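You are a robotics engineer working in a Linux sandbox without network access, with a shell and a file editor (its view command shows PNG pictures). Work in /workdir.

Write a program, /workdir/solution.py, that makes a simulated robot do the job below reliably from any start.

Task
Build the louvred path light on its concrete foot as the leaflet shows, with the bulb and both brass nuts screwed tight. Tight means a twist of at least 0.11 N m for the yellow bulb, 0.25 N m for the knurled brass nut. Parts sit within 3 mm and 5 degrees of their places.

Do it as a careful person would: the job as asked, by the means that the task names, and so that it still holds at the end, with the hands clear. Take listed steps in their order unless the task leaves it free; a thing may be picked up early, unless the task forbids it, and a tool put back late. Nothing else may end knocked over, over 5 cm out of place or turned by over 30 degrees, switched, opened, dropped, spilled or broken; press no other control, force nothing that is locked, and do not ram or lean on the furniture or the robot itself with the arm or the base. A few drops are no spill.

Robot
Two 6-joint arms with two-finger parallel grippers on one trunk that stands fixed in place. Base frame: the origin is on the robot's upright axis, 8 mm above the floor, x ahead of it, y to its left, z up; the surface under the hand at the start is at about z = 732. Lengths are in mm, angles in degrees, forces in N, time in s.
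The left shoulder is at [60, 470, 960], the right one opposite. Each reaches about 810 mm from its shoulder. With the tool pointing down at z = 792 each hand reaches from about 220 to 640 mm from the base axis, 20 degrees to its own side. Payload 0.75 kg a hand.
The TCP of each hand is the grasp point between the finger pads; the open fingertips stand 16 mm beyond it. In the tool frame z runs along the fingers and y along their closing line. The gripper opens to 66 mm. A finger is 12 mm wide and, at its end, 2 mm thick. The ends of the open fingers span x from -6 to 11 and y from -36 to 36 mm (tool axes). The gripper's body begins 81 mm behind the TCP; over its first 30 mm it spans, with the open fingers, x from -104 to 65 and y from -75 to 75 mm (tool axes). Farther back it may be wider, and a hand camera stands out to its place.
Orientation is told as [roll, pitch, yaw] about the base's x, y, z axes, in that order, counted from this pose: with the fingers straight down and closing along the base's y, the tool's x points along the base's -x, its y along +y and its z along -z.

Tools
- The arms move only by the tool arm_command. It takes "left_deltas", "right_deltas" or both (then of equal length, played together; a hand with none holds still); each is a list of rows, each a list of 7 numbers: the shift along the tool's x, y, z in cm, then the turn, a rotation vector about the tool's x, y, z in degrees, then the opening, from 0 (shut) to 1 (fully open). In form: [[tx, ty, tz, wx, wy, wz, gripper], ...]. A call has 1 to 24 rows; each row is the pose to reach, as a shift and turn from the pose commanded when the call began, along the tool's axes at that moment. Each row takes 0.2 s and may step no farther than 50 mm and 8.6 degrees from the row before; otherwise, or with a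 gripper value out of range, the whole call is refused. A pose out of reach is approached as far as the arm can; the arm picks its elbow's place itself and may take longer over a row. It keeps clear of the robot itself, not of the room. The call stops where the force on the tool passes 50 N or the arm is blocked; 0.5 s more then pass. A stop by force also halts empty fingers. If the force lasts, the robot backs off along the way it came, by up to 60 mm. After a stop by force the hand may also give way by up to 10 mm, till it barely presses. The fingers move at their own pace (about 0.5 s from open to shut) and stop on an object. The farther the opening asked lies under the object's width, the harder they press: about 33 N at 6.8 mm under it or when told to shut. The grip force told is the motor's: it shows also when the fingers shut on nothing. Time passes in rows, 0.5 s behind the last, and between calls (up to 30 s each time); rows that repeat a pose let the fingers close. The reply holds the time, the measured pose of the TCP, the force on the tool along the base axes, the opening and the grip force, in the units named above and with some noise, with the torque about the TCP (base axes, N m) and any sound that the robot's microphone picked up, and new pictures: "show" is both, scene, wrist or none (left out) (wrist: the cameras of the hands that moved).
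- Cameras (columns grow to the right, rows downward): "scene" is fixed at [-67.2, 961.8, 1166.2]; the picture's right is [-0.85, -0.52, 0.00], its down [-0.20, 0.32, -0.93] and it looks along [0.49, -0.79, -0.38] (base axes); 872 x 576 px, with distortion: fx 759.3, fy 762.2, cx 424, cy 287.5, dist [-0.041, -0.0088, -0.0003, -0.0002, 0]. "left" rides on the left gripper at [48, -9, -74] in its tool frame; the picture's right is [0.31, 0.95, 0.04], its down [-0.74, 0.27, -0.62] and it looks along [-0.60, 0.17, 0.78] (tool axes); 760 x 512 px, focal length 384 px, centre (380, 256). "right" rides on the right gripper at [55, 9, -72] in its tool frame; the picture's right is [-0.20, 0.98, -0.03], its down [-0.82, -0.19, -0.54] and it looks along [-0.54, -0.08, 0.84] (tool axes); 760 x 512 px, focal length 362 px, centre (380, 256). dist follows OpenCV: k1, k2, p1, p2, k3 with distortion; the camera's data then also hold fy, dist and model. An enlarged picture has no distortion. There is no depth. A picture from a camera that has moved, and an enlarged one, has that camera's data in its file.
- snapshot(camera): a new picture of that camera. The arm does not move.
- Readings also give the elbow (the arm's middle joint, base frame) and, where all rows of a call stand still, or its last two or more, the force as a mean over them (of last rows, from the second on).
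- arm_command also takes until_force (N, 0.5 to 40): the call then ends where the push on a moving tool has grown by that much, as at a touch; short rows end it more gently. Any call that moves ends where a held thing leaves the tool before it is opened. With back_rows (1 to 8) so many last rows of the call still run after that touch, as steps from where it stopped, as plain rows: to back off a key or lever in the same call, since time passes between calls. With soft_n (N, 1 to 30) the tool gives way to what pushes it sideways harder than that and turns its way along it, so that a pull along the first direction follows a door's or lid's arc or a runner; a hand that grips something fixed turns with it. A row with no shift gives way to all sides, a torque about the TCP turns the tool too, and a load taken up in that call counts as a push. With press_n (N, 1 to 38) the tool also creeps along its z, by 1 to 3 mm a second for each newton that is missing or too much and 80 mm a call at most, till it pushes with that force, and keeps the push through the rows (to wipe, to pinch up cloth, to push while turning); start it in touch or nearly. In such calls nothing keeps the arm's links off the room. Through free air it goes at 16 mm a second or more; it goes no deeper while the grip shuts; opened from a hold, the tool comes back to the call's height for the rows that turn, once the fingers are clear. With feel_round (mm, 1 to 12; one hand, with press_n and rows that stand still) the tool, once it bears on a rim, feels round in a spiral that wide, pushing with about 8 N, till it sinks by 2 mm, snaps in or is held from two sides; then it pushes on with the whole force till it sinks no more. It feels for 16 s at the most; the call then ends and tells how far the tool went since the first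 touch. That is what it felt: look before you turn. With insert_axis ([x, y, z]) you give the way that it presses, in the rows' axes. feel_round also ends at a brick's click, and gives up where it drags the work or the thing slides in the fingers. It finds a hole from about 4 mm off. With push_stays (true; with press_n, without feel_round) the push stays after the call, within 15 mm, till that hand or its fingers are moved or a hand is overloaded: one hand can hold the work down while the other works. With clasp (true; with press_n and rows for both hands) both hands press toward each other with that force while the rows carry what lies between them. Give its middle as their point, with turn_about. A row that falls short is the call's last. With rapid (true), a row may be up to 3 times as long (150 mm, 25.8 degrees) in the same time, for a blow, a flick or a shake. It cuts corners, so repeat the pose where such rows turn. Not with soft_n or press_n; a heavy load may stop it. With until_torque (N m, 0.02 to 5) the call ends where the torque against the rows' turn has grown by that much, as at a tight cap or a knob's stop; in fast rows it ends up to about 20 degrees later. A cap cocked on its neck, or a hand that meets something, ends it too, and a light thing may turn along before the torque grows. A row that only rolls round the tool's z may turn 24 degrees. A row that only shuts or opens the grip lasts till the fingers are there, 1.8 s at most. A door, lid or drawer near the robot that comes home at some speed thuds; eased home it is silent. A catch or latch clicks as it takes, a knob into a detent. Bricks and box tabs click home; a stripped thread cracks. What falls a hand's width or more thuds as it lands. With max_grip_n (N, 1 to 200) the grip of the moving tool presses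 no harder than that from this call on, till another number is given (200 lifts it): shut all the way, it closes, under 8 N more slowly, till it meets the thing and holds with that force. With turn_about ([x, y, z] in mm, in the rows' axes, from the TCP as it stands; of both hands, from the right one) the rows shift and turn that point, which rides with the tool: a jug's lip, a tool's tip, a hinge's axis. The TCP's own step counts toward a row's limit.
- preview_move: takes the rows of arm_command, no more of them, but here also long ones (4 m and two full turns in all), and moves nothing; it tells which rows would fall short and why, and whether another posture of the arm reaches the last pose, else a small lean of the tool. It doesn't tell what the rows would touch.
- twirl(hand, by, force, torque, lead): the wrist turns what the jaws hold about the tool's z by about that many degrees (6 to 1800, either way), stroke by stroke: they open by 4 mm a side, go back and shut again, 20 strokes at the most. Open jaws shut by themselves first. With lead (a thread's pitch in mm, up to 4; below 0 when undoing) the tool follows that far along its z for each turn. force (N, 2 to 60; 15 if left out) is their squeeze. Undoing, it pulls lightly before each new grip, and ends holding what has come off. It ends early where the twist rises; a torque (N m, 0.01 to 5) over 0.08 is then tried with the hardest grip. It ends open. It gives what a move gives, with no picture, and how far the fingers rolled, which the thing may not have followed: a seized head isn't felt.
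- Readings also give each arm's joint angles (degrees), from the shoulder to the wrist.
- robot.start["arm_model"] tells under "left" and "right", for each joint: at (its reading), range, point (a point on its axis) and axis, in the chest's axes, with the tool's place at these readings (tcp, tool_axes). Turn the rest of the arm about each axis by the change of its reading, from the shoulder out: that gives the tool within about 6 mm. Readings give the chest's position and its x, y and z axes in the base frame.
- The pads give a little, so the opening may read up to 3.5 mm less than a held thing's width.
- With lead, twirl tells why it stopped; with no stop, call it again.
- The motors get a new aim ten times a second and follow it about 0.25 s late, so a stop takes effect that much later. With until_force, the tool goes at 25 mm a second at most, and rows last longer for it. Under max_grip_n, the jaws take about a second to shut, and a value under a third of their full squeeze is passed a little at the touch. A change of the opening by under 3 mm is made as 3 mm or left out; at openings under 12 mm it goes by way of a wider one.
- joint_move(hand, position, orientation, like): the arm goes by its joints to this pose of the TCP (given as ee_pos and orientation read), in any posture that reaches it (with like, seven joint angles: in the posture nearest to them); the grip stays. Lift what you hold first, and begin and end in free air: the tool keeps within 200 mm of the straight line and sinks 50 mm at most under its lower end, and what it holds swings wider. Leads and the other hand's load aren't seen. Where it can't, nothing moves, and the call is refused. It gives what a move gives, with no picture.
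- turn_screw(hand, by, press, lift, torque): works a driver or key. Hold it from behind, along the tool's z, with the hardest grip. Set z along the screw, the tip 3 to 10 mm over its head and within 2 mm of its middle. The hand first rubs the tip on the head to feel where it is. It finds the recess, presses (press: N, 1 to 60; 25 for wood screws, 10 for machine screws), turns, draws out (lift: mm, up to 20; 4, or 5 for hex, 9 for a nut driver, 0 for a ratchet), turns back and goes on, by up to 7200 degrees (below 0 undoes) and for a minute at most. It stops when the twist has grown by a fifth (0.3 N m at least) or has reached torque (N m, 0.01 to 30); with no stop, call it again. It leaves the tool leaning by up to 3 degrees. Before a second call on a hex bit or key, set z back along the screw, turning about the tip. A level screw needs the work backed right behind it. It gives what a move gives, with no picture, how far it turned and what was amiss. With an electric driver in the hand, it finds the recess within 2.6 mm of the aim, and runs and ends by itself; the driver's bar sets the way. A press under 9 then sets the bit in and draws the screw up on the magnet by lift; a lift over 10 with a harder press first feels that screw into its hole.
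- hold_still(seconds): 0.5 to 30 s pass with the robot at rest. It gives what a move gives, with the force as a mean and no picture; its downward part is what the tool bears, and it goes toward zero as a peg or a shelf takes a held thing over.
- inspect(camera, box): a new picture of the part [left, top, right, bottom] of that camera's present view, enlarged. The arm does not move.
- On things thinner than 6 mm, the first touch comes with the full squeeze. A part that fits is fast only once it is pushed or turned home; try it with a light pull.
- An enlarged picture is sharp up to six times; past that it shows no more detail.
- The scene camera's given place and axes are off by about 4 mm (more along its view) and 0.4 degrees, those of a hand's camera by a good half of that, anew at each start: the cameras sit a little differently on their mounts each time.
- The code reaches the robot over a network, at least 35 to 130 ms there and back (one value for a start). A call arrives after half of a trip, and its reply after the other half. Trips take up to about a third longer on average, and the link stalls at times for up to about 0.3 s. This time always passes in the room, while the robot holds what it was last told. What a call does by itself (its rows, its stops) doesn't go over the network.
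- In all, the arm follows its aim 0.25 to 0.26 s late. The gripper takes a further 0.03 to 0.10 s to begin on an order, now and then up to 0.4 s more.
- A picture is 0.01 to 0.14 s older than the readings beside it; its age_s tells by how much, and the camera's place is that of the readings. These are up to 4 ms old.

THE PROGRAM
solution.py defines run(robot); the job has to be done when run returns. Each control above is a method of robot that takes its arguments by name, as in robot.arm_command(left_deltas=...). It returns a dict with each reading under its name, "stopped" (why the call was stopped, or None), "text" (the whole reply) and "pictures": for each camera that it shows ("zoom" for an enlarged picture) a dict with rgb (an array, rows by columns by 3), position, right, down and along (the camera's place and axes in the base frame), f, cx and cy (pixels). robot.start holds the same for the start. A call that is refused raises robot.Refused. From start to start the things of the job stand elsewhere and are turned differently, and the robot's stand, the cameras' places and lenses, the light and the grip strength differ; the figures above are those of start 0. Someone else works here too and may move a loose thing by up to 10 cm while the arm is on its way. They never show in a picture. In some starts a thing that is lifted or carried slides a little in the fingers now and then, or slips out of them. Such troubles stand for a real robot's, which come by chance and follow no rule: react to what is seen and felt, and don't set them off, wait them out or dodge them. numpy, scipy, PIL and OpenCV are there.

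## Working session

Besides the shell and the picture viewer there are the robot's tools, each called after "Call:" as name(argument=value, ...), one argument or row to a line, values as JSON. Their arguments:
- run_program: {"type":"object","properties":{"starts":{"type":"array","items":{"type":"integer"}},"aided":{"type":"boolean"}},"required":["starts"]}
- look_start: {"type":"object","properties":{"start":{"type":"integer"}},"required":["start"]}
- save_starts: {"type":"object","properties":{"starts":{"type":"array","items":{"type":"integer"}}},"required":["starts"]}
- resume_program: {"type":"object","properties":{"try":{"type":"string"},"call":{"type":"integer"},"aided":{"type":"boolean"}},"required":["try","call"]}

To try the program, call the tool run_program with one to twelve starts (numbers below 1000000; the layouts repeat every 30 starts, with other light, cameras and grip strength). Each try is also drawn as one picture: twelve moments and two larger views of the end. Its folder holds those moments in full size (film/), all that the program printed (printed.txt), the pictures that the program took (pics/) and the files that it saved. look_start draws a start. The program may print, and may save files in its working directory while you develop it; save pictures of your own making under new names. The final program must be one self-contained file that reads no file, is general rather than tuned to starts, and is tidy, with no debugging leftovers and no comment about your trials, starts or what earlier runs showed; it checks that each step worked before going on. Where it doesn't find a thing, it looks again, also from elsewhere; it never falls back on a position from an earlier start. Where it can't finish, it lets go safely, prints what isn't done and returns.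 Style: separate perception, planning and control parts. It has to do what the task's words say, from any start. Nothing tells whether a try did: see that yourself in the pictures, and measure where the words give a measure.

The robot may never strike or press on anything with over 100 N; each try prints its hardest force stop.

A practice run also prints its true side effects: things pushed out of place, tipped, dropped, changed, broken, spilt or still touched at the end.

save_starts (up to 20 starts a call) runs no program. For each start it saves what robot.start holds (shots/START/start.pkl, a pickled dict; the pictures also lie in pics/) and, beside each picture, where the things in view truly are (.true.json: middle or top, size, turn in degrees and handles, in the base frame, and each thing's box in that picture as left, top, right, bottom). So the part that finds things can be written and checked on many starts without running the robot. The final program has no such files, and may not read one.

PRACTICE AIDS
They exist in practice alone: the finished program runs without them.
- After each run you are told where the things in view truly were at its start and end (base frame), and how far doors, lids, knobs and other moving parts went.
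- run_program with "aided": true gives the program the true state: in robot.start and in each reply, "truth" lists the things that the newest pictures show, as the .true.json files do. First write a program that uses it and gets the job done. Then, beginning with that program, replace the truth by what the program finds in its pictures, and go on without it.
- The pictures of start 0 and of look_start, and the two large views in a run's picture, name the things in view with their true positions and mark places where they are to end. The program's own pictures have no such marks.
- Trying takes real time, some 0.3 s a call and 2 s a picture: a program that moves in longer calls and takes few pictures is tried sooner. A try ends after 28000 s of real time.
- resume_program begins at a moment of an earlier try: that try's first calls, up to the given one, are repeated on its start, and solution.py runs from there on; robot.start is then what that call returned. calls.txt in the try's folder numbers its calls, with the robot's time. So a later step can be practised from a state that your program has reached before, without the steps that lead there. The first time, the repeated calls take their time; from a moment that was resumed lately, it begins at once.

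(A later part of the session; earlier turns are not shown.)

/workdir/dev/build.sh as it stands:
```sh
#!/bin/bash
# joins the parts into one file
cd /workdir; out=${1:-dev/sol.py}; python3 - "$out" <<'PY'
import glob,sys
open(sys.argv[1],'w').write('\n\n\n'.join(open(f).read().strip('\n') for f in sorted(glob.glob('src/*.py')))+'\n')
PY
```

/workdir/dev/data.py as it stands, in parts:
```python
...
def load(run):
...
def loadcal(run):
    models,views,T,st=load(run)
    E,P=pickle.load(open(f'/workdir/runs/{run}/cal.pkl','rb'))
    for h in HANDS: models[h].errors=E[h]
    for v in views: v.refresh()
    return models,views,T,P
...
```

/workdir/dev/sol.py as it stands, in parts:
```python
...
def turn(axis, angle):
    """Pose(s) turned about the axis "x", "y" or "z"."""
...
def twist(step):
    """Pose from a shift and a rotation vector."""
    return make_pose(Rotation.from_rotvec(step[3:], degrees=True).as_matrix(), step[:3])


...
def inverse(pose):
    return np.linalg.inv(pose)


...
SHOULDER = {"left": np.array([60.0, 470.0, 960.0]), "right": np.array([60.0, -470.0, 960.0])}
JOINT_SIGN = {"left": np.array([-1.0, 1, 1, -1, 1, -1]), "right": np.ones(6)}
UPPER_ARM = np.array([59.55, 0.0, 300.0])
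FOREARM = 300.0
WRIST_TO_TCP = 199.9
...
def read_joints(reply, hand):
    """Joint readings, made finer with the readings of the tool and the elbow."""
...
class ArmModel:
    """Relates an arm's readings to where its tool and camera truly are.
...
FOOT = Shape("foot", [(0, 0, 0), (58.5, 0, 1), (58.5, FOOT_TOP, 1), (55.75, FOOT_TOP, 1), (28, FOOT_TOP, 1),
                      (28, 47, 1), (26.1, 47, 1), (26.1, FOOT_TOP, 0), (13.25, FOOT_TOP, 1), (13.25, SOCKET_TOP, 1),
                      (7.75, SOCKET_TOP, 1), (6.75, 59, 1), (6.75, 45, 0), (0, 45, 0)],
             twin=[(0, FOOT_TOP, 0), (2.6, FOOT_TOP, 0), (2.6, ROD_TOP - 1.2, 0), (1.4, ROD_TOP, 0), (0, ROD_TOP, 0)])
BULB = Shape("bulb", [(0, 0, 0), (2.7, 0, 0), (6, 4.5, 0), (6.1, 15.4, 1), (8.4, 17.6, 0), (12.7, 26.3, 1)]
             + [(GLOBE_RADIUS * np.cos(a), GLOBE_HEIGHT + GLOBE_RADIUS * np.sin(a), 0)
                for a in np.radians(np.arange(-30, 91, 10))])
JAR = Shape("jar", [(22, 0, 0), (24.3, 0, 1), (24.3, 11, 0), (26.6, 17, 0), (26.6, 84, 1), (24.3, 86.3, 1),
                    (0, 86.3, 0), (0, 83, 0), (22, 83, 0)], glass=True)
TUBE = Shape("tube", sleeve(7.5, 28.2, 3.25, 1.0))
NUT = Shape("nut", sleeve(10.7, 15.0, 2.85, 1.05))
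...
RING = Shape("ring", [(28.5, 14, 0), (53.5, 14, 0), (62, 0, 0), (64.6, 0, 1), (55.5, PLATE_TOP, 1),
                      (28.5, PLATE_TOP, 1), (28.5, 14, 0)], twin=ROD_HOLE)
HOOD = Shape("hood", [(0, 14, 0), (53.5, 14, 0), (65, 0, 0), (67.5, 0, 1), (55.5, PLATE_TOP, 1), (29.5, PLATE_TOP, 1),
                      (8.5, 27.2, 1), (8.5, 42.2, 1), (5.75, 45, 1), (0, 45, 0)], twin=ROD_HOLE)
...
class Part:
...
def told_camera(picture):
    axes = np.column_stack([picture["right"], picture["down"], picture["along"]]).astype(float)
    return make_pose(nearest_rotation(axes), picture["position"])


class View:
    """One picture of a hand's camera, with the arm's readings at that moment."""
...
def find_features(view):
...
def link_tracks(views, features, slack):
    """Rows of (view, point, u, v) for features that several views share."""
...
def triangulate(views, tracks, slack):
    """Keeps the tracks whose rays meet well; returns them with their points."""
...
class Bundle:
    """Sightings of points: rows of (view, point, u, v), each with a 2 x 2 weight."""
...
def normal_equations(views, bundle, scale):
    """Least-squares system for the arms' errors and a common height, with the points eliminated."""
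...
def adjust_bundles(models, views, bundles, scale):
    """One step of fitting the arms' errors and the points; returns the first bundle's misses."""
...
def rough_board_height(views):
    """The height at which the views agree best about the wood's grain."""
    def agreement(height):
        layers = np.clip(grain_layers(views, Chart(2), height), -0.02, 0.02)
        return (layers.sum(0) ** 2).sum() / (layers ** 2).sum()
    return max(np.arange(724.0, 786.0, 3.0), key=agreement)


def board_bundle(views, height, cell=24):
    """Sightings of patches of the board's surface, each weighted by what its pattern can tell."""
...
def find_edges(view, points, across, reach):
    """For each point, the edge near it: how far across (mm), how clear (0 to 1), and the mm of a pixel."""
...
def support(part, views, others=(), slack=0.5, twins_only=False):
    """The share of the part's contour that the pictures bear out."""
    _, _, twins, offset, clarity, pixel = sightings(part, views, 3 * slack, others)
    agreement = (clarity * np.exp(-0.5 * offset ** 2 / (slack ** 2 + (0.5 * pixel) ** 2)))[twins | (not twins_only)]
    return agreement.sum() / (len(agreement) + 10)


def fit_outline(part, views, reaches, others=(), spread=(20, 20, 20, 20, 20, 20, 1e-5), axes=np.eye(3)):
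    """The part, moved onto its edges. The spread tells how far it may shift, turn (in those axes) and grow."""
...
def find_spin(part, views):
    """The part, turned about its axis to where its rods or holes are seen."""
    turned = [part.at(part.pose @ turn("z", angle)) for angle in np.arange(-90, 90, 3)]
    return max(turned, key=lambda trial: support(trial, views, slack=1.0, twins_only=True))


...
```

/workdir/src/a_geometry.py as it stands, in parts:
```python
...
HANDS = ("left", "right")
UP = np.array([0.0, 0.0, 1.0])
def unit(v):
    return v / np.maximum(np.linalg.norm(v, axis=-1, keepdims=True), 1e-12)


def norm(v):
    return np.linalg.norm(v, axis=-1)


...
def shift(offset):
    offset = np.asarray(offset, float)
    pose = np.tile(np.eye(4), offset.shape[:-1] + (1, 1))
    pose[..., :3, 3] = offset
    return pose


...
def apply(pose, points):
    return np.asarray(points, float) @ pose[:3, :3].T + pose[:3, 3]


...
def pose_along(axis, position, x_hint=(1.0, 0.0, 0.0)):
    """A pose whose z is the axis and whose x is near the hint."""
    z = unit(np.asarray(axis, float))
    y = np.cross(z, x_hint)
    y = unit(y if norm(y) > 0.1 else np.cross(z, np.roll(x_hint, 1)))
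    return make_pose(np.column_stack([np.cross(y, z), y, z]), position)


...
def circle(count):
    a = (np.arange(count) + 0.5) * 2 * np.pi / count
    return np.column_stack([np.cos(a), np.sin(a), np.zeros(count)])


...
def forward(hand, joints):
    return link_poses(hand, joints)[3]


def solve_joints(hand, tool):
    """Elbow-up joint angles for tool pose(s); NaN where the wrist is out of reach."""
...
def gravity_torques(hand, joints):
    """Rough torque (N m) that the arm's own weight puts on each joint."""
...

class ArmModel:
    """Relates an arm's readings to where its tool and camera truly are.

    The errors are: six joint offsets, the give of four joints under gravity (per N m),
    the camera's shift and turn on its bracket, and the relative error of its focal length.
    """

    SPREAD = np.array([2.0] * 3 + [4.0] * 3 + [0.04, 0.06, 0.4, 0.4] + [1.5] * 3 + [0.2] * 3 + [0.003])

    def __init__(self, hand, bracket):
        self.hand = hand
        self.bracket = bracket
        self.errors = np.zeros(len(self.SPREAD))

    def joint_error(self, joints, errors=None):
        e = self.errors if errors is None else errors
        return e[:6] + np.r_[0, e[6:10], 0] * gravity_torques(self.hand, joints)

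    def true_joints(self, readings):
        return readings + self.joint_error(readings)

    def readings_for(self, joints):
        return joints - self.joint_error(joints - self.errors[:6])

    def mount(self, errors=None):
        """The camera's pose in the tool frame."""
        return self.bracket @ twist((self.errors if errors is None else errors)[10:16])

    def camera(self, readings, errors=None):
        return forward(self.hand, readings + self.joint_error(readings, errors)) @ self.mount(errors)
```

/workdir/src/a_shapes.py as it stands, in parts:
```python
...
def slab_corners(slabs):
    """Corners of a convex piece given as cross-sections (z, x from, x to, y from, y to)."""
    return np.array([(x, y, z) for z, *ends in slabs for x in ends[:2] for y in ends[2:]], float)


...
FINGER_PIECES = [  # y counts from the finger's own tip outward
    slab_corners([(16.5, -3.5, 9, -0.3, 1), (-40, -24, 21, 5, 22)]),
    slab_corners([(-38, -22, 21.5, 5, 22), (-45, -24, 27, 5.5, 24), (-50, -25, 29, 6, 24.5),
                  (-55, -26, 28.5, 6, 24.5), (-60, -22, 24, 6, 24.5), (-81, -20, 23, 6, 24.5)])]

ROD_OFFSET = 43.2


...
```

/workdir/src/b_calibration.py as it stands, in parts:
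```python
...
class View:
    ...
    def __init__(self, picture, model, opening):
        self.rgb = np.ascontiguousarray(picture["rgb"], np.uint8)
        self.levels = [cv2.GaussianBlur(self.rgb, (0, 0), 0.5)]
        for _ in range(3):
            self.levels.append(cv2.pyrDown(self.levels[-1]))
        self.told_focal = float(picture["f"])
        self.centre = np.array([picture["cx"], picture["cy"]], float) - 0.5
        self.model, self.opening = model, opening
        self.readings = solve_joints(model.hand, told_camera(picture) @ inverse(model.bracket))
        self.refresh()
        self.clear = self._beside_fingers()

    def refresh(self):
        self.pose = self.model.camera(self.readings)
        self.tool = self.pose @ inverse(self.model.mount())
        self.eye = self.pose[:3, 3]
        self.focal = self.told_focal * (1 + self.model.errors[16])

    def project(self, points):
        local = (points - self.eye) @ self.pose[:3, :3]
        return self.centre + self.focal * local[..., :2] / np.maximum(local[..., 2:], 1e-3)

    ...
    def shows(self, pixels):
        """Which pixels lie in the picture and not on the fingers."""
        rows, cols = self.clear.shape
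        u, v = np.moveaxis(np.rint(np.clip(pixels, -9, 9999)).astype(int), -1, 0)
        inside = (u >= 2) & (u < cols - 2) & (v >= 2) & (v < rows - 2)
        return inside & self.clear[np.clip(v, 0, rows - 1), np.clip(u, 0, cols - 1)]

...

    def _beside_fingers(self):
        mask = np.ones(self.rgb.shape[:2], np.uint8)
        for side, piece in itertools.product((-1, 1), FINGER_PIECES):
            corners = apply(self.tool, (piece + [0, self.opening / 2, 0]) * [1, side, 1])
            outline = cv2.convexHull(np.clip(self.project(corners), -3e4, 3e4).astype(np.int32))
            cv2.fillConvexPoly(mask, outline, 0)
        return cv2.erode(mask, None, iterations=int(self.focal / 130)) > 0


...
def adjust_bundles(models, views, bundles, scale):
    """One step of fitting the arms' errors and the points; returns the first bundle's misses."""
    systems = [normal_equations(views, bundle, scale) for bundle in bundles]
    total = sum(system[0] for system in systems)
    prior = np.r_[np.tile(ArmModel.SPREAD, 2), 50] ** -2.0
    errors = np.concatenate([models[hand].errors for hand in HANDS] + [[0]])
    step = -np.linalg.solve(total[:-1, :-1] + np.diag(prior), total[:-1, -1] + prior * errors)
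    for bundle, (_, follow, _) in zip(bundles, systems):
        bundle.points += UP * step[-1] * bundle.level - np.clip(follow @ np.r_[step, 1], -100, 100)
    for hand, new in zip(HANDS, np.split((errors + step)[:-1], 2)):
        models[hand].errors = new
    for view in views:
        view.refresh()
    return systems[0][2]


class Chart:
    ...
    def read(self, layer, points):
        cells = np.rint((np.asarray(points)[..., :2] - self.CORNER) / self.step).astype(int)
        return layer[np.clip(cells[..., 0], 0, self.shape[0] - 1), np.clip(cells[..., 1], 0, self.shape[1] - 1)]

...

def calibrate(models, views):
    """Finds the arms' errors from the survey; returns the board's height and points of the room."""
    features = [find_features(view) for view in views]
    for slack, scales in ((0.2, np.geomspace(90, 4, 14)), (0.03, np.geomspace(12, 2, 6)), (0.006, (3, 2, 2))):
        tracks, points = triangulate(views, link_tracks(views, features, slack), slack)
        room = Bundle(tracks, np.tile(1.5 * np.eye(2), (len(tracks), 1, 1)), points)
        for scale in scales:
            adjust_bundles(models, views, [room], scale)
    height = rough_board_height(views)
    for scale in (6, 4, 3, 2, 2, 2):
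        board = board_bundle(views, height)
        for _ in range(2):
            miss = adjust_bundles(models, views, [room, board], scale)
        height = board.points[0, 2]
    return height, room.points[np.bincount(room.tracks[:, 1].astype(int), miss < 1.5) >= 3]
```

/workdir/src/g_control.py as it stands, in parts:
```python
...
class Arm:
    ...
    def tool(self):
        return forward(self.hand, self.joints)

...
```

```bash
cd /workdir && python3 - <<'EOF'
s=open('/workdir/src/a_geometry.py').read()
s=s.replace("""    the camera's shift and turn on its bracket, and the relative error of its focal length.
""","""    the camera's shift and turn on its bracket, the shoulder's shift, and the relative error of the focal length.
""")
s=s.replace("[1.5] * 3 + [0.2] * 3 + [0.003])","[1.5] * 3 + [0.2] * 3 + [6.0] * 3\n                      + [0.003])")
s=s.replace("""        return forward(self.hand, readings + self.joint_error(readings, errors)) @ self.mount(errors)""",
"""        return self.tool(readings + self.joint_error(readings, errors), errors) @ self.mount(errors)

    def tool(self, joints, errors=None):
        return shift((self.errors if errors is None else errors)[16:19]) @ forward(self.hand, joints)

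    def solve(self, tool):
        return solve_joints(self.hand, shift(-self.errors[16:19]) @ tool)""")
open('/workdir/src/a_geometry.py','w').write(s)
s=open('/workdir/src/b_calibration.py').read()
s=s.replace("self.model.errors[16]","self.model.errors[-1]")
open('/workdir/src/b_calibration.py','w').write(s)
EOF
dev/build.sh && cd dev && cat > evalcal.py <<'EOF'
from data import *
SH={'concrete lamp foot':FOOT,'tinted lamp jar':JAR,'green louvre ring':RING,'black lamp hood':HOOD,'white spacer tube':TUBE,'knurled brass nut':NUT,'yellow bulb':BULB}
for run in sys.argv[1:]:
    models,views,T,st=load(run); z,P=calibrate(models,views)
    pickle.dump(({h:models[h].errors for h in HANDS},(z,P)),open(f'../runs/{run}/cal.pkl','wb'))
    T=[t for t in T if t['name'] in SH]; sc=[t for t in T if 'foot' in t['name']][0]['size'][2]/137
    off=np.zeros(3); out=[]; D=[]; S=[]
    for t in sorted(T,key=lambda t:-t['size'][0]):
        sh=SH[t['name']]; c=np.array(t['centre'])+off
        vs=sorted([v for v in views if v.shows(v.project(c))],key=lambda v:norm(v.eye-c))[:8]
        axes=[UP] if t['tilt']<9 else unit(circle(12)*np.sin(np.radians(t['tilt']))+UP*np.cos(np.radians(t['tilt'])))
        p=max([fit_outline(Part(sh,pose_along(d,c-sh.height/2*sc*d),sc),vs,(10,6,4,2) if sh is HOOD else (4,3,2)) for d in axes],key=lambda p:support(p,vs))
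        if sh.has_twins: p=find_spin(p,vs[:4])
        p=fit_outline(p,vs,(2,1.5,1.5),spread=[20]*6+[.03 if sh.radius>50 else 1e-5])
        if sh is HOOD: off=p.centre-t['centre']
        if sh is FOOT: fs=p.scale/sc
        D.append(p.centre-t['centre']); S.append(support(p,vs))
        out.append((sh.name,p.pose,p.scale))
    print(run,'off',np.mean(D,0),'sd',np.std(D,0),'support %.3f min %.2f scale %.3f'%(np.mean(S),min(S),fs),len(P))
    for h in HANDS: print('  ',models[h].errors)
    pickle.dump(out,open(f'../runs/{run}/parts.pkl','wb'))
EOF
export OMP_NUM_THREADS=1 OPENBLAS_NUM_THREADS=1; (python3 evalcal.py 007_start{0,2,3,4,6} > /tmp/a.txt &  python3 evalcal.py 007_start{7,12,13,15,19} > /tmp/b.txt; wait); cat /tmp/a.txt /tmp/b.txt
```

```text
007_start0 off [10.69  0.45 -0.08] sd [0.35 0.63 0.35] support 0.719 min 0.53 scale 0.999 358
   [-0.03  0.11 -0.34 -0.09 -2.42  0.12 -0.    0.02 -0.01 -0.01  0.44  0.49 -0.65  0.07 -0.14 -0.13  0.58  0.48 -0.32 -0.  ]
   [ 1.04  0.03 -0.03 -2.57 -3.14  6.46 -0.   -0.05  0.37  0.28  0.92 -3.28  1.38  0.16  0.    0.   -0.58 -0.47  0.31  0.  ]
007_start2 off [-3.52  1.26 -0.48] sd [0.91 0.51 0.18] support 0.695 min 0.47 scale 0.994 286
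   [-0.62 -0.14  0.35  1.14  2.01  1.68 -0.   -0.05  0.29  0.18  0.19  1.95  1.77  0.02 -0.02 -0.01  0.99  0.14  0.09 -0.  ]
   [ 1.17 -0.05  0.14 -2.58 -0.43 -6.79  0.    0.04 -0.05  0.04 -2.36 -3.51  2.34 -0.04 -0.05 -0.01 -0.99 -0.14 -0.09  0.  ]
007_start3 off [-0.89  0.74 -1.73] sd [1.24 0.8  0.48] support 0.640 min 0.49 scale 0.994 400
   [-0.77 -0.11  0.12  1.27  1.3  -1.79 -0.    0.04  0.05 -0.07  1.74 -0.52  1.62 -0.05  0.05  0.01  1.51 -0.7  -0.47  0.  ]
   [ 2.    0.4  -0.13 -4.85 -0.88  2.39 -0.   -0.01  0.41  0.25 -3.7  -2.23 -2.2   0.21 -0.21 -0.05 -1.52  0.7   0.48  0.  ]
007_start4 off [-2.71 -1.48  1.9 ] sd [2.78 1.68 0.52] support 0.594 min 0.43 scale 0.994 644
   [ 1.67 -0.   -0.4  -3.29 -0.06 -2.43  0.01 -0.03  0.09  0.07 -1.   -0.64 -1.02 -0.05  0.18  0.2  -1.11  0.34 -0.73  0.  ]
   [-0.36  0.02  0.63 -0.47  2.74  0.3   0.01 -0.1  -0.35 -0.08 -0.83 -1.26 -1.08  0.05 -0.11 -0.06  1.11 -0.34  0.73  0.  ]
007_start6 off [ 3.94 -3.93  2.02] sd [2.41 1.34 0.62] support 0.648 min 0.42 scale 0.993 322
   [ 0.52 -0.07 -0.62  0.23 -1.16  1.89 -0.    0.02  0.46  0.22  1.12 -0.29 -1.94  0.13  0.02 -0.01 -0.35 -1.04  1.03 -0.  ]
   [-0.12 -0.06 -0.32 -1.88  1.79  2.83  0.01 -0.    0.05 -0.04  0.19  0.47  1.07 -0.19 -0.45 -0.28  0.35  1.05 -1.   -0.  ]
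007_start7 off [ 0.36 -3.63  0.82] sd [1.99 1.17 0.34] support 0.695 min 0.51 scale 0.994 251
   [ 0.54 -0.2  -0.29  0.01 -0.9  -0.43  0.02 -0.    0.31  0.24  0.81 -1.68  0.06  0.37  0.13  0.07 -0.54 -1.37 -0.06 -0.  ]
   [-0.45 -0.05  0.06 -0.7   1.82 -2.91  0.01  0.01  0.08 -0.    0.42  0.19  1.21  0.1   0.11  0.08  0.54  1.37  0.06  0.  ]
007_start12 off [-0.86 -0.91  0.42] sd [0.55 0.4  0.4 ] support 0.642 min 0.45 scale 0.999 444
   [-0.96 -0.09 -0.07  2.54  1.32 -1.83 -0.01 -0.04  0.2   0.2  -0.01  0.49 -2.56  0.25 -0.23 -0.14  0.98  0.35 -0.17  0.  ]
   [ 0.82 -0.27  0.26 -2.03 -0.45  0.29  0.01 -0.03  0.12  0.06 -1.33 -1.67  0.66  0.1  -0.08 -0.03 -0.98 -0.35  0.18 -0.  ]
007_start13 off [ 0.88 -1.35 -0.4 ] sd [0.42 0.54 0.54] support 0.698 min 0.44 scale 0.995 294
   [-0.38 -0.34  0.43  1.56 -0.65 -2.45 -0.01 -0.03  0.29  0.25  1.08  1.34 -7.81 -0.11  0.15  0.09  0.1   0.17  0.5  -0.  ]
   [-0.2   0.17 -0.55  0.09  1.12 -1.42 -0.01 -0.    0.35  0.12  2.08 -0.82  0.55 -0.14  0.04 -0.02 -0.1  -0.17 -0.49 -0.  ]
007_start15 off [ 3.12 -3.56 -1.29] sd [0.97 0.51 0.74] support 0.575 min 0.45 scale 0.995 355
   [-2.51 -0.36  0.44  7.85 -1.29  0.93  0.01 -0.07 -0.1   0.1  -0.44  0.63 -1.8  -0.33  0.09  0.12  1.36  1.54  1.41  0.  ]
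   [-0.03 -0.03 -0.19 -0.82 -0.72  2.68 -0.01  0.03  0.2   0.04  2.43  1.34  3.32  0.14  0.13  0.04 -1.36 -1.54 -1.39 -0.  ]
007_start19 off [ 0.53 -4.25  1.14] sd [2.16 1.19 0.52] support 0.587 min 0.42 scale 0.999 413
   [-0.63  0.32  0.37  3.78 -0.81 -0.61 -0.03 -0.18 -0.05  0.32  0.7  -0.34 -0.86 -0.09 -0.03 -0.04 -0.76  3.9   3.15 -0.  ]
   [-1.99 -0.58  1.2   4.72  1.01 -2.03  0.02 -0.21 -0.8  -0.36  1.79 -0.51  3.11 -0.15 -0.14 -0.14  0.75 -3.89 -3.16 -0.01]
```

```bash
cd /workdir/dev && cat > t.py <<'EOF'
from data import *
run=sys.argv[1]
models,views,T,st=load(run); print(len(views))
views=views[::2] if len(views)>50 else views
features=[find_features(v) for v in views]
for slack, scales in ((0.2, np.geomspace(90, 4, 14)), (0.03, np.geomspace(12, 2, 6)), (0.008, (3, 2, 2))):
    tracks, points = triangulate(views, link_tracks(views, features, slack), slack)
    room = Bundle(tracks, np.tile(1.5 * np.eye(2), (len(tracks), 1, 1)), points)
    for scale in scales: adjust_bundles(models, views, [room], scale)
height = rough_board_height(views)
for scale in (6, 4, 3, 2):
    board = board_bundle(views, height)
    for _ in range(2): miss = adjust_bundles(models, views, [room, board], scale)
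    height = board.points[0, 2]
for v in views: v.levels=v.rgb=v.clear=None
pickle.dump((models,views,room,board),open(f'/tmp/b_{run}.pkl','wb'))
EOF
export OMP_NUM_THREADS=1 OPENBLAS_NUM_THREADS=1; (for r in 008_start0 004_start1 007_start4 007_start13; do python3 t.py $r; done &  for r in 004_start9 007_start19 007_start15 007_start3; do python3 t.py $r; done; wait)
cat > t2.py <<'EOF'
from data import *
import copy
base=ArmModel.SPREAD.copy()
names=[f'{j}{a}' for j in ('base','waist','sh','el','fr','wr') for a in ('x','y','z','rx','ry','rz')]+[f'gain{i}' for i in range(6)]
def tool(self,joints,errors=None):
    e=self.errors if errors is None else errors; X=e[19:55].reshape(6,6); a=(joints+e[55:61]*(joints-[20,0,100,0,70,0])/50)*JOINT_SIGN[self.hand]
    def tw(x):
        r=np.radians(x[3:]); return np.array([[1,-r[2],r[1],x[0]],[r[2],1,-r[0],x[1]],[-r[1],r[0],1,x[2]],[0,0,0,1]])
    P=shift(SHOULDER[self.hand]+e[16:19])@tw(X[0])@turn('z',a[0])@tw(X[1])@turn('y',a[1])@tw(X[2])@shift(UPPER_ARM)@turn('y',a[2]-90)@tw(X[3])@shift([FOREARM,0,0])@turn('x',a[3])@tw(X[4])@turn('y',a[4])@tw(X[5])@turn('x',a[5])@shift([WRIST_TO_TCP,0,0])@turn('y',90)
    return P
ArmModel.tool=tool; ArmModel.SPREAD=np.r_[base[:-1],[1e-3]*42,base[-1]]; n=len(ArmModel.SPREAD)
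for f in sorted(glob.glob('/tmp/b_*.pkl')):
    models,views,room,board=pickle.load(open(f,'rb'))
    for m in models.values(): m.errors=np.r_[m.errors[:-1],np.zeros(42),m.errors[-1]]
    S=[normal_equations(views,b,2) for b in (room,board)]; H=S[0][0]+S[1][0]
    e=np.concatenate([models[h].errors for h in HANDS]+[[0]])
    def cost(act):
        sp=np.r_[np.tile(ArmModel.SPREAD,2),50]
        for i in act: sp[[19+i,19+i+n]]=6 if (i%6<3 and i<36) else 1
        pr=sp**-2.; g=H[:-1,-1]+pr*e; s=-np.linalg.solve(H[:-1,:-1]+np.diag(pr),g); return H[-1,-1]+(pr*e*e).sum()+g@s,e+s
    act=[]; o=f"{f[7:-4]} med {np.median(S[0][2])/1.5:.2f} {np.median(S[1][2]):.2f} c {cost([])[0]:.0f} all {cost(range(42))[0]:.0f}"
    for k in range(3):
        i=min(range(42),key=lambda i:cost(act+[i])[0]); act.append(i); c,x=cost(act); o+=f' | {names[i]} {c:.0f} {x[[19+i,19+i+n]]}'
    print(o)
EOF
python3 t2.py
```

```text
32
72
26
72
26
26
26
26
004_start1 med 0.41 0.81 c 4264 all 3684 | baserx 3898 [ 0.09 -0.56] | basery 3847 [-0.09 -0.28] | shrz 3812 [0.04 0.13]
004_start9 med 0.39 0.65 c 3508 all 3363 | basery 3454 [ 0.15 -0.03] | waisty 3442 [ 0.21 -0.61] | frz 3428 [-0.52  0.24]
007_start13 med 0.37 0.65 c 2204 all 1895 | basery 2027 [0.16 0.2 ] | wrx 2002 [-7.28  0.2 ] | frz 1981 [0.41 0.11]
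007_start15 med 0.37 0.61 c 2430 all 2250 | baserx 2379 [-0.14 -0.  ] | gain3 2357 [-0.04  0.09] | frrz 2336 [ 0.02 -0.01]
007_start19 med 0.38 0.73 c 2640 all 2187 | baserx 2580 [-0.09  0.  ] | ely 2435 [-0.91  0.15] | shrz 2396 [-0.   -0.09]
007_start3 med 0.37 0.65 c 2795 all 2473 | waistrx 2723 [-0.04  0.09] | frx 2666 [-0.03  0.74] | wrz 2636 [0.45 0.24]
007_start4 med 0.39 0.67 c 3311 all 2700 | basery 3104 [ 0.16 -0.17] | baserx 2882 [ 0.19 -0.  ] | frrz 2838 [0.01 0.04]
008_start0 med 0.40 0.68 c 2866 all 2409 | basery 2758 [-0.02  0.16] | elrz 2702 [0.   0.05] | shrx 2626 [ 0.03 -0.05]
```

```bash
cd /workdir/dev && cat > fing.py <<'EOF'
from data import *
sets=[]; names=[]
for run in ['008_start0']+[f'007_start{s}' for s in (2,3,4,6,7,12,13,15,19)]:
    st,log=pickle.load(open(f'../runs/{run}/log.pkl','rb')); E,_=pickle.load(open(f'../runs/{run}/cal.pkl','rb'))
    for h in HANDS:
        m=ArmModel(h,inverse(forward(h,read_joints(st,h)))@told_camera(st['pictures'][h]))
        vs=[View(e['pic'],m,e['r'][h+'_width']) for e in log if e['h']==h][:5]
        if run[2]=='8' and h=='left': vs+=[View(e['pic'],m,e['r'][h+'_width']) for e in pickle.load(open('../runs/008_start0/extra.pkl','rb'))[1:5]]
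        sets.append((m,vs,E[h][10:16].copy())); names.append(run+h)
L=np.array([[[-2.2,0.3,12],[-19,6,-38]],[[9,2,12],[15.5,16,-24]]],float)
def pts(L,w):
    t=np.linspace(0,1,20)[:,None]; P=[];D=[]
    for s in (-1,1):
        for a,b in (L+[0,w/2,0])*[1,s,1]: P.append(a+(b-a)*t); D.append(np.tile(b-a,(20,1)))
    return np.vstack(P),np.vstack(D)
X=np.zeros((len(sets),6))
for it,reach in enumerate((6,6,4,3,2,1.5,1,1,.6,.6,.6)):
    n=8+6*len(sets); H=np.zeros((n,n)); g=np.zeros(n); R=[]
    for i,(m,vs,_) in enumerate(sets):
        M=m.bracket@twist(X[i])
        for v in vs:
            v.pose=M; v.eye=M[:3,3]; P,D=pts(L,v.opening); A=unit(np.cross(D,P-v.eye)); uv=v.project(P)
            off,cl,px=find_edges(v,P,A,reach); cl=cl*((uv>10)&(uv<[750,502])).all(1)
            J=np.zeros((len(P),n))
            for k,(a,b,c) in enumerate(itertools.product((0,1),(0,1),(0,1))):
                L2=L.copy(); L2[a,b,c]+=1; J[:,k]=((pts(L2,v.opening)[0]-P)*A).sum(1)
            J[:,8+6*i:14+6*i]=-np.c_[A@M[:3,:3],np.radians(np.cross(P-v.eye,A))@M[:3,:3]]
            w=cl/(1+(off/(reach/3))**2)/(reach/3)**2/10; H+=J.T*w@J; g+=J.T*w@off; R+=list(off[cl>.5])
    pr=np.r_[[1e4 if it<2 else 1]*8,np.tile([1/4]*3+[25]*3,len(sets))]; s=np.linalg.solve(H+np.diag(pr),g-pr*np.r_[np.zeros(8),X.ravel()])
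    L[...,:2]+=s[:8].reshape(2,2,2); X+=s[8:].reshape(-1,6)
print(L.round(2).tolist(),np.median(np.abs(R)))
for nme,x,s in zip(names,X,sets): print(nme,x,s[2],s[0].bracket[:3,:3]@(x[:3]-s[2][:3]))
print(X.std(0))
EOF
python3 fing.py
```

```text
[[[-3.87, 0.37, 12.0], [-21.61, 5.23, -38.0]], [[8.29, 4.02, 12.0], [15.61, 19.65, -24.0]]] 0.02429084054844272
008_start0left [-0.16  1.06  0.2   0.   -0.01 -0.2 ] [ 0.15  0.66 -0.46  0.06 -0.12 -0.1 ] [-0.79 -0.07  0.26]
008_start0right [ 1.16 -2.21  1.36  0.07 -0.07  0.03] [ 0.91 -2.75  0.95  0.14 -0.04 -0.02] [-0.72  0.11  0.04]
007_start2left [ 0.09  2.56  0.21 -0.08 -0.11  0.26] [ 0.19  1.95  1.77  0.02 -0.02 -0.01] [ 0.28 -0.15 -1.65]
007_start2right [-2.1  -2.82  2.14 -0.02 -0.11  0.  ] [-2.36 -3.51  2.34 -0.04 -0.05 -0.01] [-0.52  0.19 -0.53]
007_start3left [ 1.68 -0.28  2.29  0.02  0.11 -0.17] [ 1.74 -0.52  1.62 -0.05  0.05  0.01] [-0.6   0.06  0.37]
007_start3right [-3.23 -1.65 -2.85  0.13 -0.15 -0.07] [-3.7  -2.23 -2.2   0.21 -0.21 -0.05] [-0.31  0.38 -0.87]
007_start4left [-0.8  -0.66  0.96 -0.02  0.03  0.13] [-1.   -0.64 -1.02 -0.05  0.18  0.2 ] [-1.2   0.49  1.51]
007_start4right [-0.69 -1.05  1.48  0.02 -0.06  0.08] [-0.83 -1.26 -1.08  0.05 -0.11 -0.06] [-1.63 -0.3   1.96]
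007_start6left [ 1.18  0.51 -3.22  0.06 -0.01 -0.01] [ 1.12 -0.29 -1.94  0.13  0.02 -0.01] [ 0.09  0.   -1.5 ]
007_start6right [-0.17  0.89  1.53 -0.09 -0.13 -0.22] [ 0.19  0.47  1.07 -0.19 -0.45 -0.28] [-0.5  -0.49  0.15]
007_start7left [ 0.63 -2.03 -0.95  0.15  0.    0.15] [ 0.81 -1.68  0.06  0.37  0.13  0.07] [ 0.77 -0.41 -0.66]
007_start7right [ 1.03 -0.06  2.06 -0.04  0.   -0.06] [0.42 0.19 1.21 0.1  0.11 0.08] [-0.48  0.47  0.85]
007_start12left [-0.48  0.85 -2.74  0.08 -0.04 -0.23] [-0.01  0.49 -2.56  0.25 -0.23 -0.14] [-0.27 -0.46 -0.33]
007_start12right [-1.28 -0.87  0.36  0.07 -0.12  0.11] [-1.33 -1.67  0.66  0.1  -0.08 -0.03] [-0.41 -0.11 -0.74]
007_start13left [ 1.04  2.14 -8.95 -0.15  0.12  0.03] [ 1.08  1.34 -7.81 -0.11  0.15  0.09] [-0.08  0.01 -1.39]
007_start13right [ 2.75  0.46 -0.66 -0.04  0.09 -0.05] [ 2.08 -0.82  0.55 -0.14  0.04 -0.02] [-0.59  0.51 -1.72]
007_start15left [-0.56  1.58 -0.84 -0.15  0.01  0.07] [-0.44  0.63 -1.8  -0.33  0.09  0.12] [-1.33  0.26  0.11]
007_start15right [2.52 1.74 3.86 0.03 0.03 0.09] [2.43 1.34 3.32 0.14 0.13 0.04] [-0.64 -0.01  0.25]
007_start19left [ 0.28  1.   -0.53 -0.07  0.07 -0.09] [ 0.7  -0.34 -0.86 -0.09 -0.03 -0.04] [-1.33 -0.14 -0.55]
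007_start19right [ 1.52 -1.87  4.24 -0.11  0.02  0.03] [ 1.79 -0.51  3.11 -0.15 -0.14 -0.14] [ 0.45 -0.28  1.71]
[1.44 1.52 2.85 0.08 0.08 0.13]
```

```bash
cd /workdir/dev && sed -i 's|np.tile(\[1/4\]\*3+\[25\]\*3,len(sets))|np.tile([4,4,1]+[50]*3,len(sets))|; s|np.zeros(8),X.ravel()|np.zeros(8),(X-[s[2] for s in sets]).ravel()|' fing.py && python3 fing.py | sed -n '1,8p;$p'
```

```text
[[[-3.25, 0.32, 12.0], [-21.14, 5.24, -38.0]], [[8.82, 4.19, 12.0], [16.13, 19.75, -24.0]]] 0.02492758175765638
008_start0left [ 0.14  0.67 -0.05  0.05 -0.08 -0.2 ] [ 0.15  0.66 -0.46  0.06 -0.12 -0.1 ] [-0.26  0.06  0.31]
008_start0right [ 1.02 -2.63  1.18  0.13 -0.07  0.  ] [ 0.91 -2.75  0.95  0.14 -0.04 -0.02] [-0.24  0.07  0.13]
007_start2left [ 0.14  2.08  0.14 -0.04 -0.07  0.23] [ 0.19  1.95  1.77  0.02 -0.02 -0.01] [ 0.72 -0.21 -1.45]
007_start2right [-2.27 -3.39  2.01 -0.06 -0.08 -0.01] [-2.36 -3.51  2.34 -0.04 -0.05 -0.01] [ 0.05  0.13 -0.33]
007_start3left [ 1.82 -0.77  2.03  0.01  0.11 -0.13] [ 1.74 -0.52  1.62 -0.05  0.05  0.01] [-0.05  0.08  0.47]
007_start3right [-3.38 -2.01 -3.02  0.21 -0.2  -0.11] [-3.7  -2.23 -2.2   0.21 -0.21 -0.05] [ 0.11  0.38 -0.82]
007_start4left [-0.88 -1.05  0.62 -0.01  0.18  0.2 ] [-1.   -0.64 -1.02 -0.05  0.18  0.2 ] [-0.73  0.26  1.5 ]
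[1.45 1.48 2.84 0.16 0.15 0.13]
```

```bash
cd /workdir && python3 - <<'EOF'
s=open('/workdir/src/a_geometry.py').read()
a=s.index('class ArmModel')
s=s[:a]+'''class ArmModel:
    """Relates an arm's readings to where its tool and camera truly are.

    The errors are: six joint offsets, the give of four joints under gravity (per N m), the camera's
    shift and turn on its bracket, the shoulder's shift and turn, and the focal length's relative error.
    """

    SPREAD = np.array([2.0] * 3 + [4.0] * 3 + [0.04, 0.06, 0.4, 0.4] + [0.25] * 3 + [0.2] * 3
                      + [6.0] * 3 + [0.2] * 3 + [0.003])

    def __init__(self, hand, bracket):
        self.hand = hand
        self.bracket = bracket
        self.errors = np.zeros(len(self.SPREAD))
        self.expected = np.zeros(len(self.SPREAD))

    def joint_error(self, joints, errors=None):
        e = self.errors if errors is None else errors
        return e[:6] + np.r_[0, e[6:10], 0] * gravity_torques(self.hand, joints)

    def true_joints(self, readings):
        return readings + self.joint_error(readings)

    def readings_for(self, joints):
        return joints - self.joint_error(joints - self.errors[:6])

    def mount(self, errors=None):
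        """The camera's pose in the tool frame."""
        return self.bracket @ twist((self.errors if errors is None else errors)[10:16])

    def stand(self, errors=None):
        shoulder = shift(SHOULDER[self.hand])
        return shoulder @ twist((self.errors if errors is None else errors)[16:22]) @ inverse(shoulder)

    def camera(self, readings, errors=None):
        joints = readings + self.joint_error(readings, errors)
        return self.stand(errors) @ forward(self.hand, joints) @ self.mount(errors)

    def tool(self, joints):
        return self.stand() @ forward(self.hand, joints)

    def solve(self, tool):
        return solve_joints(self.hand, inverse(self.stand()) @ tool)
'''
open('/workdir/src/a_geometry.py','w').write(s)
s=open('/workdir/src/a_shapes.py').read()
s=s.replace("slab_corners([(16.5, -3.5, 9, -0.3, 1), (-40, -24, 21, 5, 22)]),","slab_corners([(16.3, -2, 8.2, -0.2, 2.6), (-35, -20.3, 18.6, 4.8, 24.5), (-40, -22.5, 21, 5.3, 24.5)]),")
s=s.replace("(-38, -22, 21.5, 5, 22), (-45, -24, 27, 5.5, 24)","(-38, -22, 21.5, 5, 24.5), (-45, -24, 27, 5.5, 24.5)")
s=s.replace("\nROD_OFFSET =","FINGER_EDGES = np.array([[(-3.25, 0.32, 12), (-21.14, 5.24, -38)], [(8.82, 4.19, 12), (16.13, 19.75, -24)]])\n\nROD_OFFSET =")
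open('/workdir/src/a_shapes.py','w').write(s)
s=open('/workdir/src/b_calibration.py').read()
s=s.replace('''    errors = np.concatenate([models[hand].errors for hand in HANDS] + [[0]])
    step = -np.linalg.solve(total[:-1, :-1] + np.diag(prior), total[:-1, -1] + prior * errors)''','''    surprise = np.concatenate([models[hand].errors - models[hand].expected for hand in HANDS] + [[0]])
    step = -np.linalg.solve(total[:-1, :-1] + np.diag(prior), total[:-1, -1] + prior * surprise)''')
s=s.replace('''    for hand, new in zip(HANDS, np.split((errors + step)[:-1], 2)):
        models[hand].errors = new
''','''    for hand, change in zip(HANDS, np.split(step[:-1], 2)):
        models[hand].errors += change
''')
s=s.replace('''def calibrate(models, views):
    """Finds the arms' errors from the survey; returns the board's height and points of the room."""
''','''def locate_camera(model, views):
    """Finds how a camera sits on its bracket from where it sees the fingers' straight edges."""
    prior = np.array([2, 2, 4, 0.1, 0.1, 0.2]) ** -2.0
    for reach in (7, 7, 5, 3, 2, 1, 0.6):
        lhs, rhs = np.diag(prior), -prior * model.errors[10:16]
        for view, side, edge in itertools.product(views, (-1, 1), FINGER_EDGES):
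            ends = apply(view.tool, (edge + [0, view.opening / 2, 0]) * [1, side, 1])
            points = np.linspace(*ends, 20)
            across = unit(np.cross(ends[1] - ends[0], points - view.eye))
            offset, clarity, _ = find_edges(view, points, across, reach)
            slopes = -np.hstack([m @ view.pose[:3, :3] for m in (across, np.radians(np.cross(points - view.eye, across)))])
            inside = (np.abs(view.project(points) - view.centre) < view.centre - 10).all(1)
            weighted = slopes.T * clarity * inside / (reach ** 2 + 9 * offset ** 2)
            lhs, rhs = lhs + weighted @ slopes, rhs + weighted @ offset
        model.errors[10:16] += np.linalg.solve(lhs, rhs)
        for view in views:
            view.refresh()
    model.expected = model.errors.copy()
    for view in views:
        view.mask_fingers()


def calibrate(models, views):
    """Finds the arms' errors from the survey; returns the board's height and points of the room."""
    for model in models.values():
        locate_camera(model, [view for view in views if view.model is model])
''')
s=s.replace("        self.clear = self._beside_fingers()\n","        self.mask_fingers()\n").replace("def _beside_fingers","def mask_fingers").replace("        return cv2.erode(mask, None, iterations","        self.clear = cv2.erode(mask, None, iterations")
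open('/workdir/src/b_calibration.py','w').write(s)
s=open('/workdir/src/g_control.py').read()
s=s.replace("return forward(self.hand, self.joints)","return self.model.tool(self.joints)")
open('/workdir/src/g_control.py','w').write(s)
s=open('/workdir/dev/data.py').read()
s=s.replace("for v in views: v.refresh()","for v in views: v.refresh(); v.mask_fingers()")
open('/workdir/dev/data.py','w').write(s)
EOF
dev/build.sh && cd dev && export OMP_NUM_THREADS=1 OPENBLAS_NUM_THREADS=1; (python3 evalcal.py 008_start0 007_start{2,3,4,6} > /tmp/a.txt &  python3 evalcal.py 007_start{7,12,13,15,19} > /tmp/b.txt; wait); cat /tmp/a.txt /tmp/b.txt | cut -c1-150
```

```text
008_start0 off [10.25 -0.07 -0.09] sd [0.29 0.57 0.18] support 0.721 min 0.52 scale 0.999 501
   [ 0.09  0.23 -0.14 -0.1  -2.44 -0.03 -0.01 -0.03  0.08 -0.01  0.15  0.53 -0.29  0.07 -0.02 -0.29  0.51  0.75 -0.1   0.01 -0.08 -0.   -0.  ]
   [ 1.02 -0.1  -0.15 -2.65 -3.06  6.36 -0.   -0.04  0.   -0.06  1.12 -2.91  0.39  0.12 -0.09  0.04 -0.52 -0.75  0.1  -0.09  0.38  0.01 -0.  ]
007_start2 off [-3.98  0.99 -0.43] sd [0.99 0.58 0.26] support 0.701 min 0.48 scale 0.995 299
   [-0.62 -0.35  0.28  1.14  2.05  1.89 -0.   -0.03  0.04 -0.06  0.5   1.94  0.39 -0.02 -0.14  0.17  1.    0.08 -0.12  0.02  0.26  0.01 -0.  ]
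   [ 1.2  -0.22  0.2  -2.57 -0.39 -6.9  -0.    0.03 -0.09  0.01 -2.16 -3.6   2.27 -0.07 -0.13  0.09 -1.   -0.08  0.12 -0.23  0.06  0.01 -0.  ]
007_start3 off [-1.33 -0.51 -1.39] sd [0.99 0.7  0.32] support 0.659 min 0.51 scale 0.995 411
   [-0.7  -0.06  0.13  1.27  1.29 -1.92 -0.01  0.03  0.04 -0.05  1.52 -0.51  2.13 -0.04  0.14 -0.09  1.41 -1.23  0.27 -0.01  0.04  0.01 -0.  ]
   [ 1.9  -0.45  0.19 -4.89 -0.71  2.45 -0.   -0.08 -0.1  -0.04 -3.62 -1.71 -3.07  0.14 -0.22 -0.13 -1.42  1.25 -0.26 -0.59  0.59  0.02 -0.  ]
007_start4 off [-2.88 -0.23  0.4 ] sd [2.38 1.42 0.33] support 0.623 min 0.45 scale 0.995 640
   [ 1.48 -0.64  0.   -3.3  -0.05 -2.36  0.01 -0.09 -0.06  0.08 -0.58 -0.78 -0.19 -0.08  0.08  0.26 -0.95 -0.4  -1.38  0.33  0.54 -0.01 -0.  ]
   [-0.26  0.38  0.5  -0.45  2.63  0.28 -0.01 -0.07 -0.14  0.08 -0.95 -1.54  1.41  0.11 -0.1   0.02  0.95  0.39  1.38 -0.04 -0.27 -0.   -0.  ]
007_start6 off [ 2.69 -4.15 -0.13] sd [2.25 1.21 0.51] support 0.669 min 0.43 scale 0.993 327
   [ 0.44 -0.41 -0.77  0.23 -1.09  1.89  0.    0.05  0.04 -0.05  1.49  0.13 -3.7   0.09 -0.01  0.01 -0.27 -1.22 -0.51 -0.04  0.74 -0.   -0.  ]
   [-0.07 -0.12 -0.47 -1.88  1.76  3.09  0.    0.04  0.07 -0.06 -0.23  0.24  1.57 -0.2  -0.27 -0.49  0.26  1.22  0.53 -0.28  0.24 -0.   -0.  ]
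007_start7 off [ 0.35 -3.73  0.55] sd [1.87 1.08 0.3 ] support 0.707 min 0.52 scale 0.994 252
   [ 0.51 -0.27 -0.34  0.01 -0.86 -0.27  0.02 -0.    0.15  0.1   0.98 -1.72 -0.9   0.32  0.04  0.21 -0.51 -1.51 -0.52  0.01  0.17 -0.   -0.  ]
   [-0.42  0.04  0.1  -0.69  1.84 -3.03 -0.   -0.02  0.08  0.04  0.48 -0.11  1.71  0.04  0.03  0.2   0.5   1.51  0.51 -0.2  -0.03 -0.   -0.  ]
007_start12 off [-1.53 -1.21 -0.45] sd [0.58 0.49 0.38] support 0.646 min 0.45 scale 0.999 479
   [-0.95 -0.12 -0.24  2.53  1.31 -2.1  -0.01 -0.01  0.11  0.11 -0.31  0.35 -3.12  0.22 -0.05 -0.35  0.97  0.69 -0.31 -0.13  0.27  0.01  0.  ]
   [ 0.83 -0.34  0.21 -2.04 -0.43  0.24  0.01 -0.02  0.04  0.03 -1.32 -1.58 -0.03  0.08 -0.1   0.   -0.97 -0.67  0.31 -0.1   0.2   0.01 -0.  ]
007_start13 off [-0.09 -1.7   0.11] sd [0.51 0.45 0.24] support 0.721 min 0.53 scale 0.995 295
   [-0.33 -0.45  0.27  1.55 -0.62 -2.46 -0.    0.01  0.09  0.06  1.14  1.38 -9.39 -0.16  0.15  0.1   0.07  0.71  0.79 -0.07  0.25  0.   -0.  ]
   [-0.19 -0.12 -0.52  0.06  1.19 -1.32 -0.   -0.01  0.02 -0.1   2.31 -0.22 -0.83 -0.12  0.04 -0.16 -0.07 -0.71 -0.79  0.03  0.38 -0.   -0.  ]
007_start15 off [ 2.6  -4.24 -0.96] sd [0.9  0.41 0.65] support 0.587 min 0.44 scale 0.995 378
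   [-2.43 -0.29  0.1   7.83 -1.29  0.95  0.01  0.02 -0.04  0.02 -0.33  0.82 -1.3  -0.31  0.08  0.14  1.34  2.46  0.44 -0.33 -0.02  0.02 -0.  ]
   [ 0.02 -0.13 -0.18 -0.82 -0.72  2.57 -0.    0.03  0.18  0.05  2.57  1.27  3.37  0.13  0.07  0.13 -1.33 -2.45 -0.44 -0.07  0.11  0.   -0.  ]
007_start19 off [ 0.89 -3.66 -0.87] sd [1.91 0.98 0.38] support 0.609 min 0.44 scale 0.998 431
   [-0.7   0.39  0.19  3.74 -0.81 -0.75 -0.01 -0.14 -0.08  0.24  0.3  -0.1  -1.11 -0.07  0.09 -0.17 -0.65  4.44  0.3  -0.26 -0.02  0.01 -0.  ]
   [-1.89  0.05  1.29  4.69  0.68 -1.96  0.02 -0.21 -0.32  0.1   1.37 -2.33  4.13 -0.13 -0.03 -0.11  0.64 -4.46 -0.28  0.31 -0.42 -0.02 -0.  ]
```

```bash
cd /workdir && sed -i 's/+ \[6.0\] \* 3 + \[0.2\] \* 3 + \[0.003\]/+ [6.0] * 3 + [1.0] * 3 + [0.003]/' src/a_geometry.py && dev/build.sh && cd dev && export OMP_NUM_THREADS=1 OPENBLAS_NUM_THREADS=1; (python3 evalcal.py 007_start{3,4,6} > /tmp/a.txt &  python3 evalcal.py 007_start{12,15,19} > /tmp/b.txt; wait); cat /tmp/a.txt /tmp/b.txt | cut -c1-150
```

```text
007_start3 off [-1.36 -0.4  -1.38] sd [1.07 0.74 0.33] support 0.659 min 0.51 scale 0.995 413
   [-0.58 -0.03  0.12  1.27  1.29 -1.93 -0.01  0.03  0.05 -0.04  1.53 -0.51  2.15 -0.04  0.15 -0.09  1.16 -1.24  0.3  -0.02  0.04  0.15 -0.  ]
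   [ 1.55 -0.48  0.19 -4.89 -0.7   2.45 -0.   -0.08 -0.13 -0.05 -3.62 -1.68 -3.12  0.14 -0.22 -0.13 -1.17  1.26 -0.29 -0.61  0.61  0.39 -0.  ]
007_start4 off [-2.86 -0.36  0.44] sd [2.47 1.46 0.32] support 0.622 min 0.45 scale 0.995 639
   [ 1.21 -0.65  0.   -3.3  -0.05 -2.36  0.01 -0.09 -0.07  0.08 -0.58 -0.79 -0.2  -0.08  0.08  0.26 -0.78 -0.41 -1.35  0.33  0.55 -0.3  -0.  ]
   [-0.22  0.37  0.5  -0.45  2.64  0.29 -0.01 -0.07 -0.14  0.07 -0.93 -1.54  1.36  0.1  -0.1   0.02  0.79  0.41  1.36 -0.05 -0.26 -0.06 -0.  ]
007_start6 off [ 2.66 -4.25 -0.16] sd [2.28 1.23 0.54] support 0.669 min 0.44 scale 0.993 327
   [ 0.36 -0.42 -0.77  0.23 -1.09  1.88  0.    0.05  0.03 -0.05  1.49  0.13 -3.7   0.09 -0.01  0.01 -0.23 -1.28 -0.45 -0.04  0.76 -0.09 -0.  ]
   [-0.06 -0.18 -0.48 -1.88  1.77  3.11  0.    0.05  0.05 -0.08 -0.21  0.26  1.57 -0.21 -0.27 -0.5   0.22  1.27  0.47 -0.31  0.27 -0.02 -0.  ]
007_start12 off [-1.6  -1.09 -0.47] sd [0.62 0.51 0.38] support 0.646 min 0.45 scale 0.999 479
   [-0.79 -0.12 -0.24  2.53  1.31 -2.1  -0.01 -0.    0.12  0.12 -0.31  0.34 -3.13  0.22 -0.05 -0.35  0.8   0.69 -0.29 -0.13  0.28  0.2   0.  ]
   [ 0.69 -0.34  0.21 -2.05 -0.42  0.24  0.01 -0.02  0.04  0.03 -1.31 -1.57 -0.04  0.08 -0.1  -0.   -0.8  -0.67  0.29 -0.11  0.21  0.17 -0.  ]
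007_start15 off [ 2.64 -4.11 -0.93] sd [0.81 0.39 0.65] support 0.587 min 0.44 scale 0.995 378
   [-1.98 -0.29  0.08  7.83 -1.29  0.94  0.01  0.02 -0.04  0.02 -0.32  0.81 -1.31 -0.31  0.08  0.13  1.11  2.49  0.41 -0.34 -0.02  0.5  -0.  ]
   [ 0.04 -0.14 -0.17 -0.82 -0.72  2.57 -0.    0.03  0.17  0.05  2.57  1.26  3.37  0.13  0.07  0.13 -1.1  -2.48 -0.41 -0.07  0.11  0.01 -0.  ]
007_start19 off [ 0.96 -3.66 -1.03] sd [1.93 0.98 0.39] support 0.610 min 0.44 scale 0.998 431
   [-0.56  0.39  0.19  3.74 -0.81 -0.74 -0.01 -0.14 -0.08  0.24  0.29 -0.12 -1.11 -0.07  0.09 -0.17 -0.53  4.48  0.15 -0.26 -0.02  0.14 -0.  ]
   [-1.53  0.07  1.35  4.69  0.66 -2.01  0.02 -0.22 -0.29  0.15  1.35 -2.57  3.94 -0.14 -0.05 -0.08  0.53 -4.48 -0.15  0.34 -0.44 -0.38 -0.  ]
```

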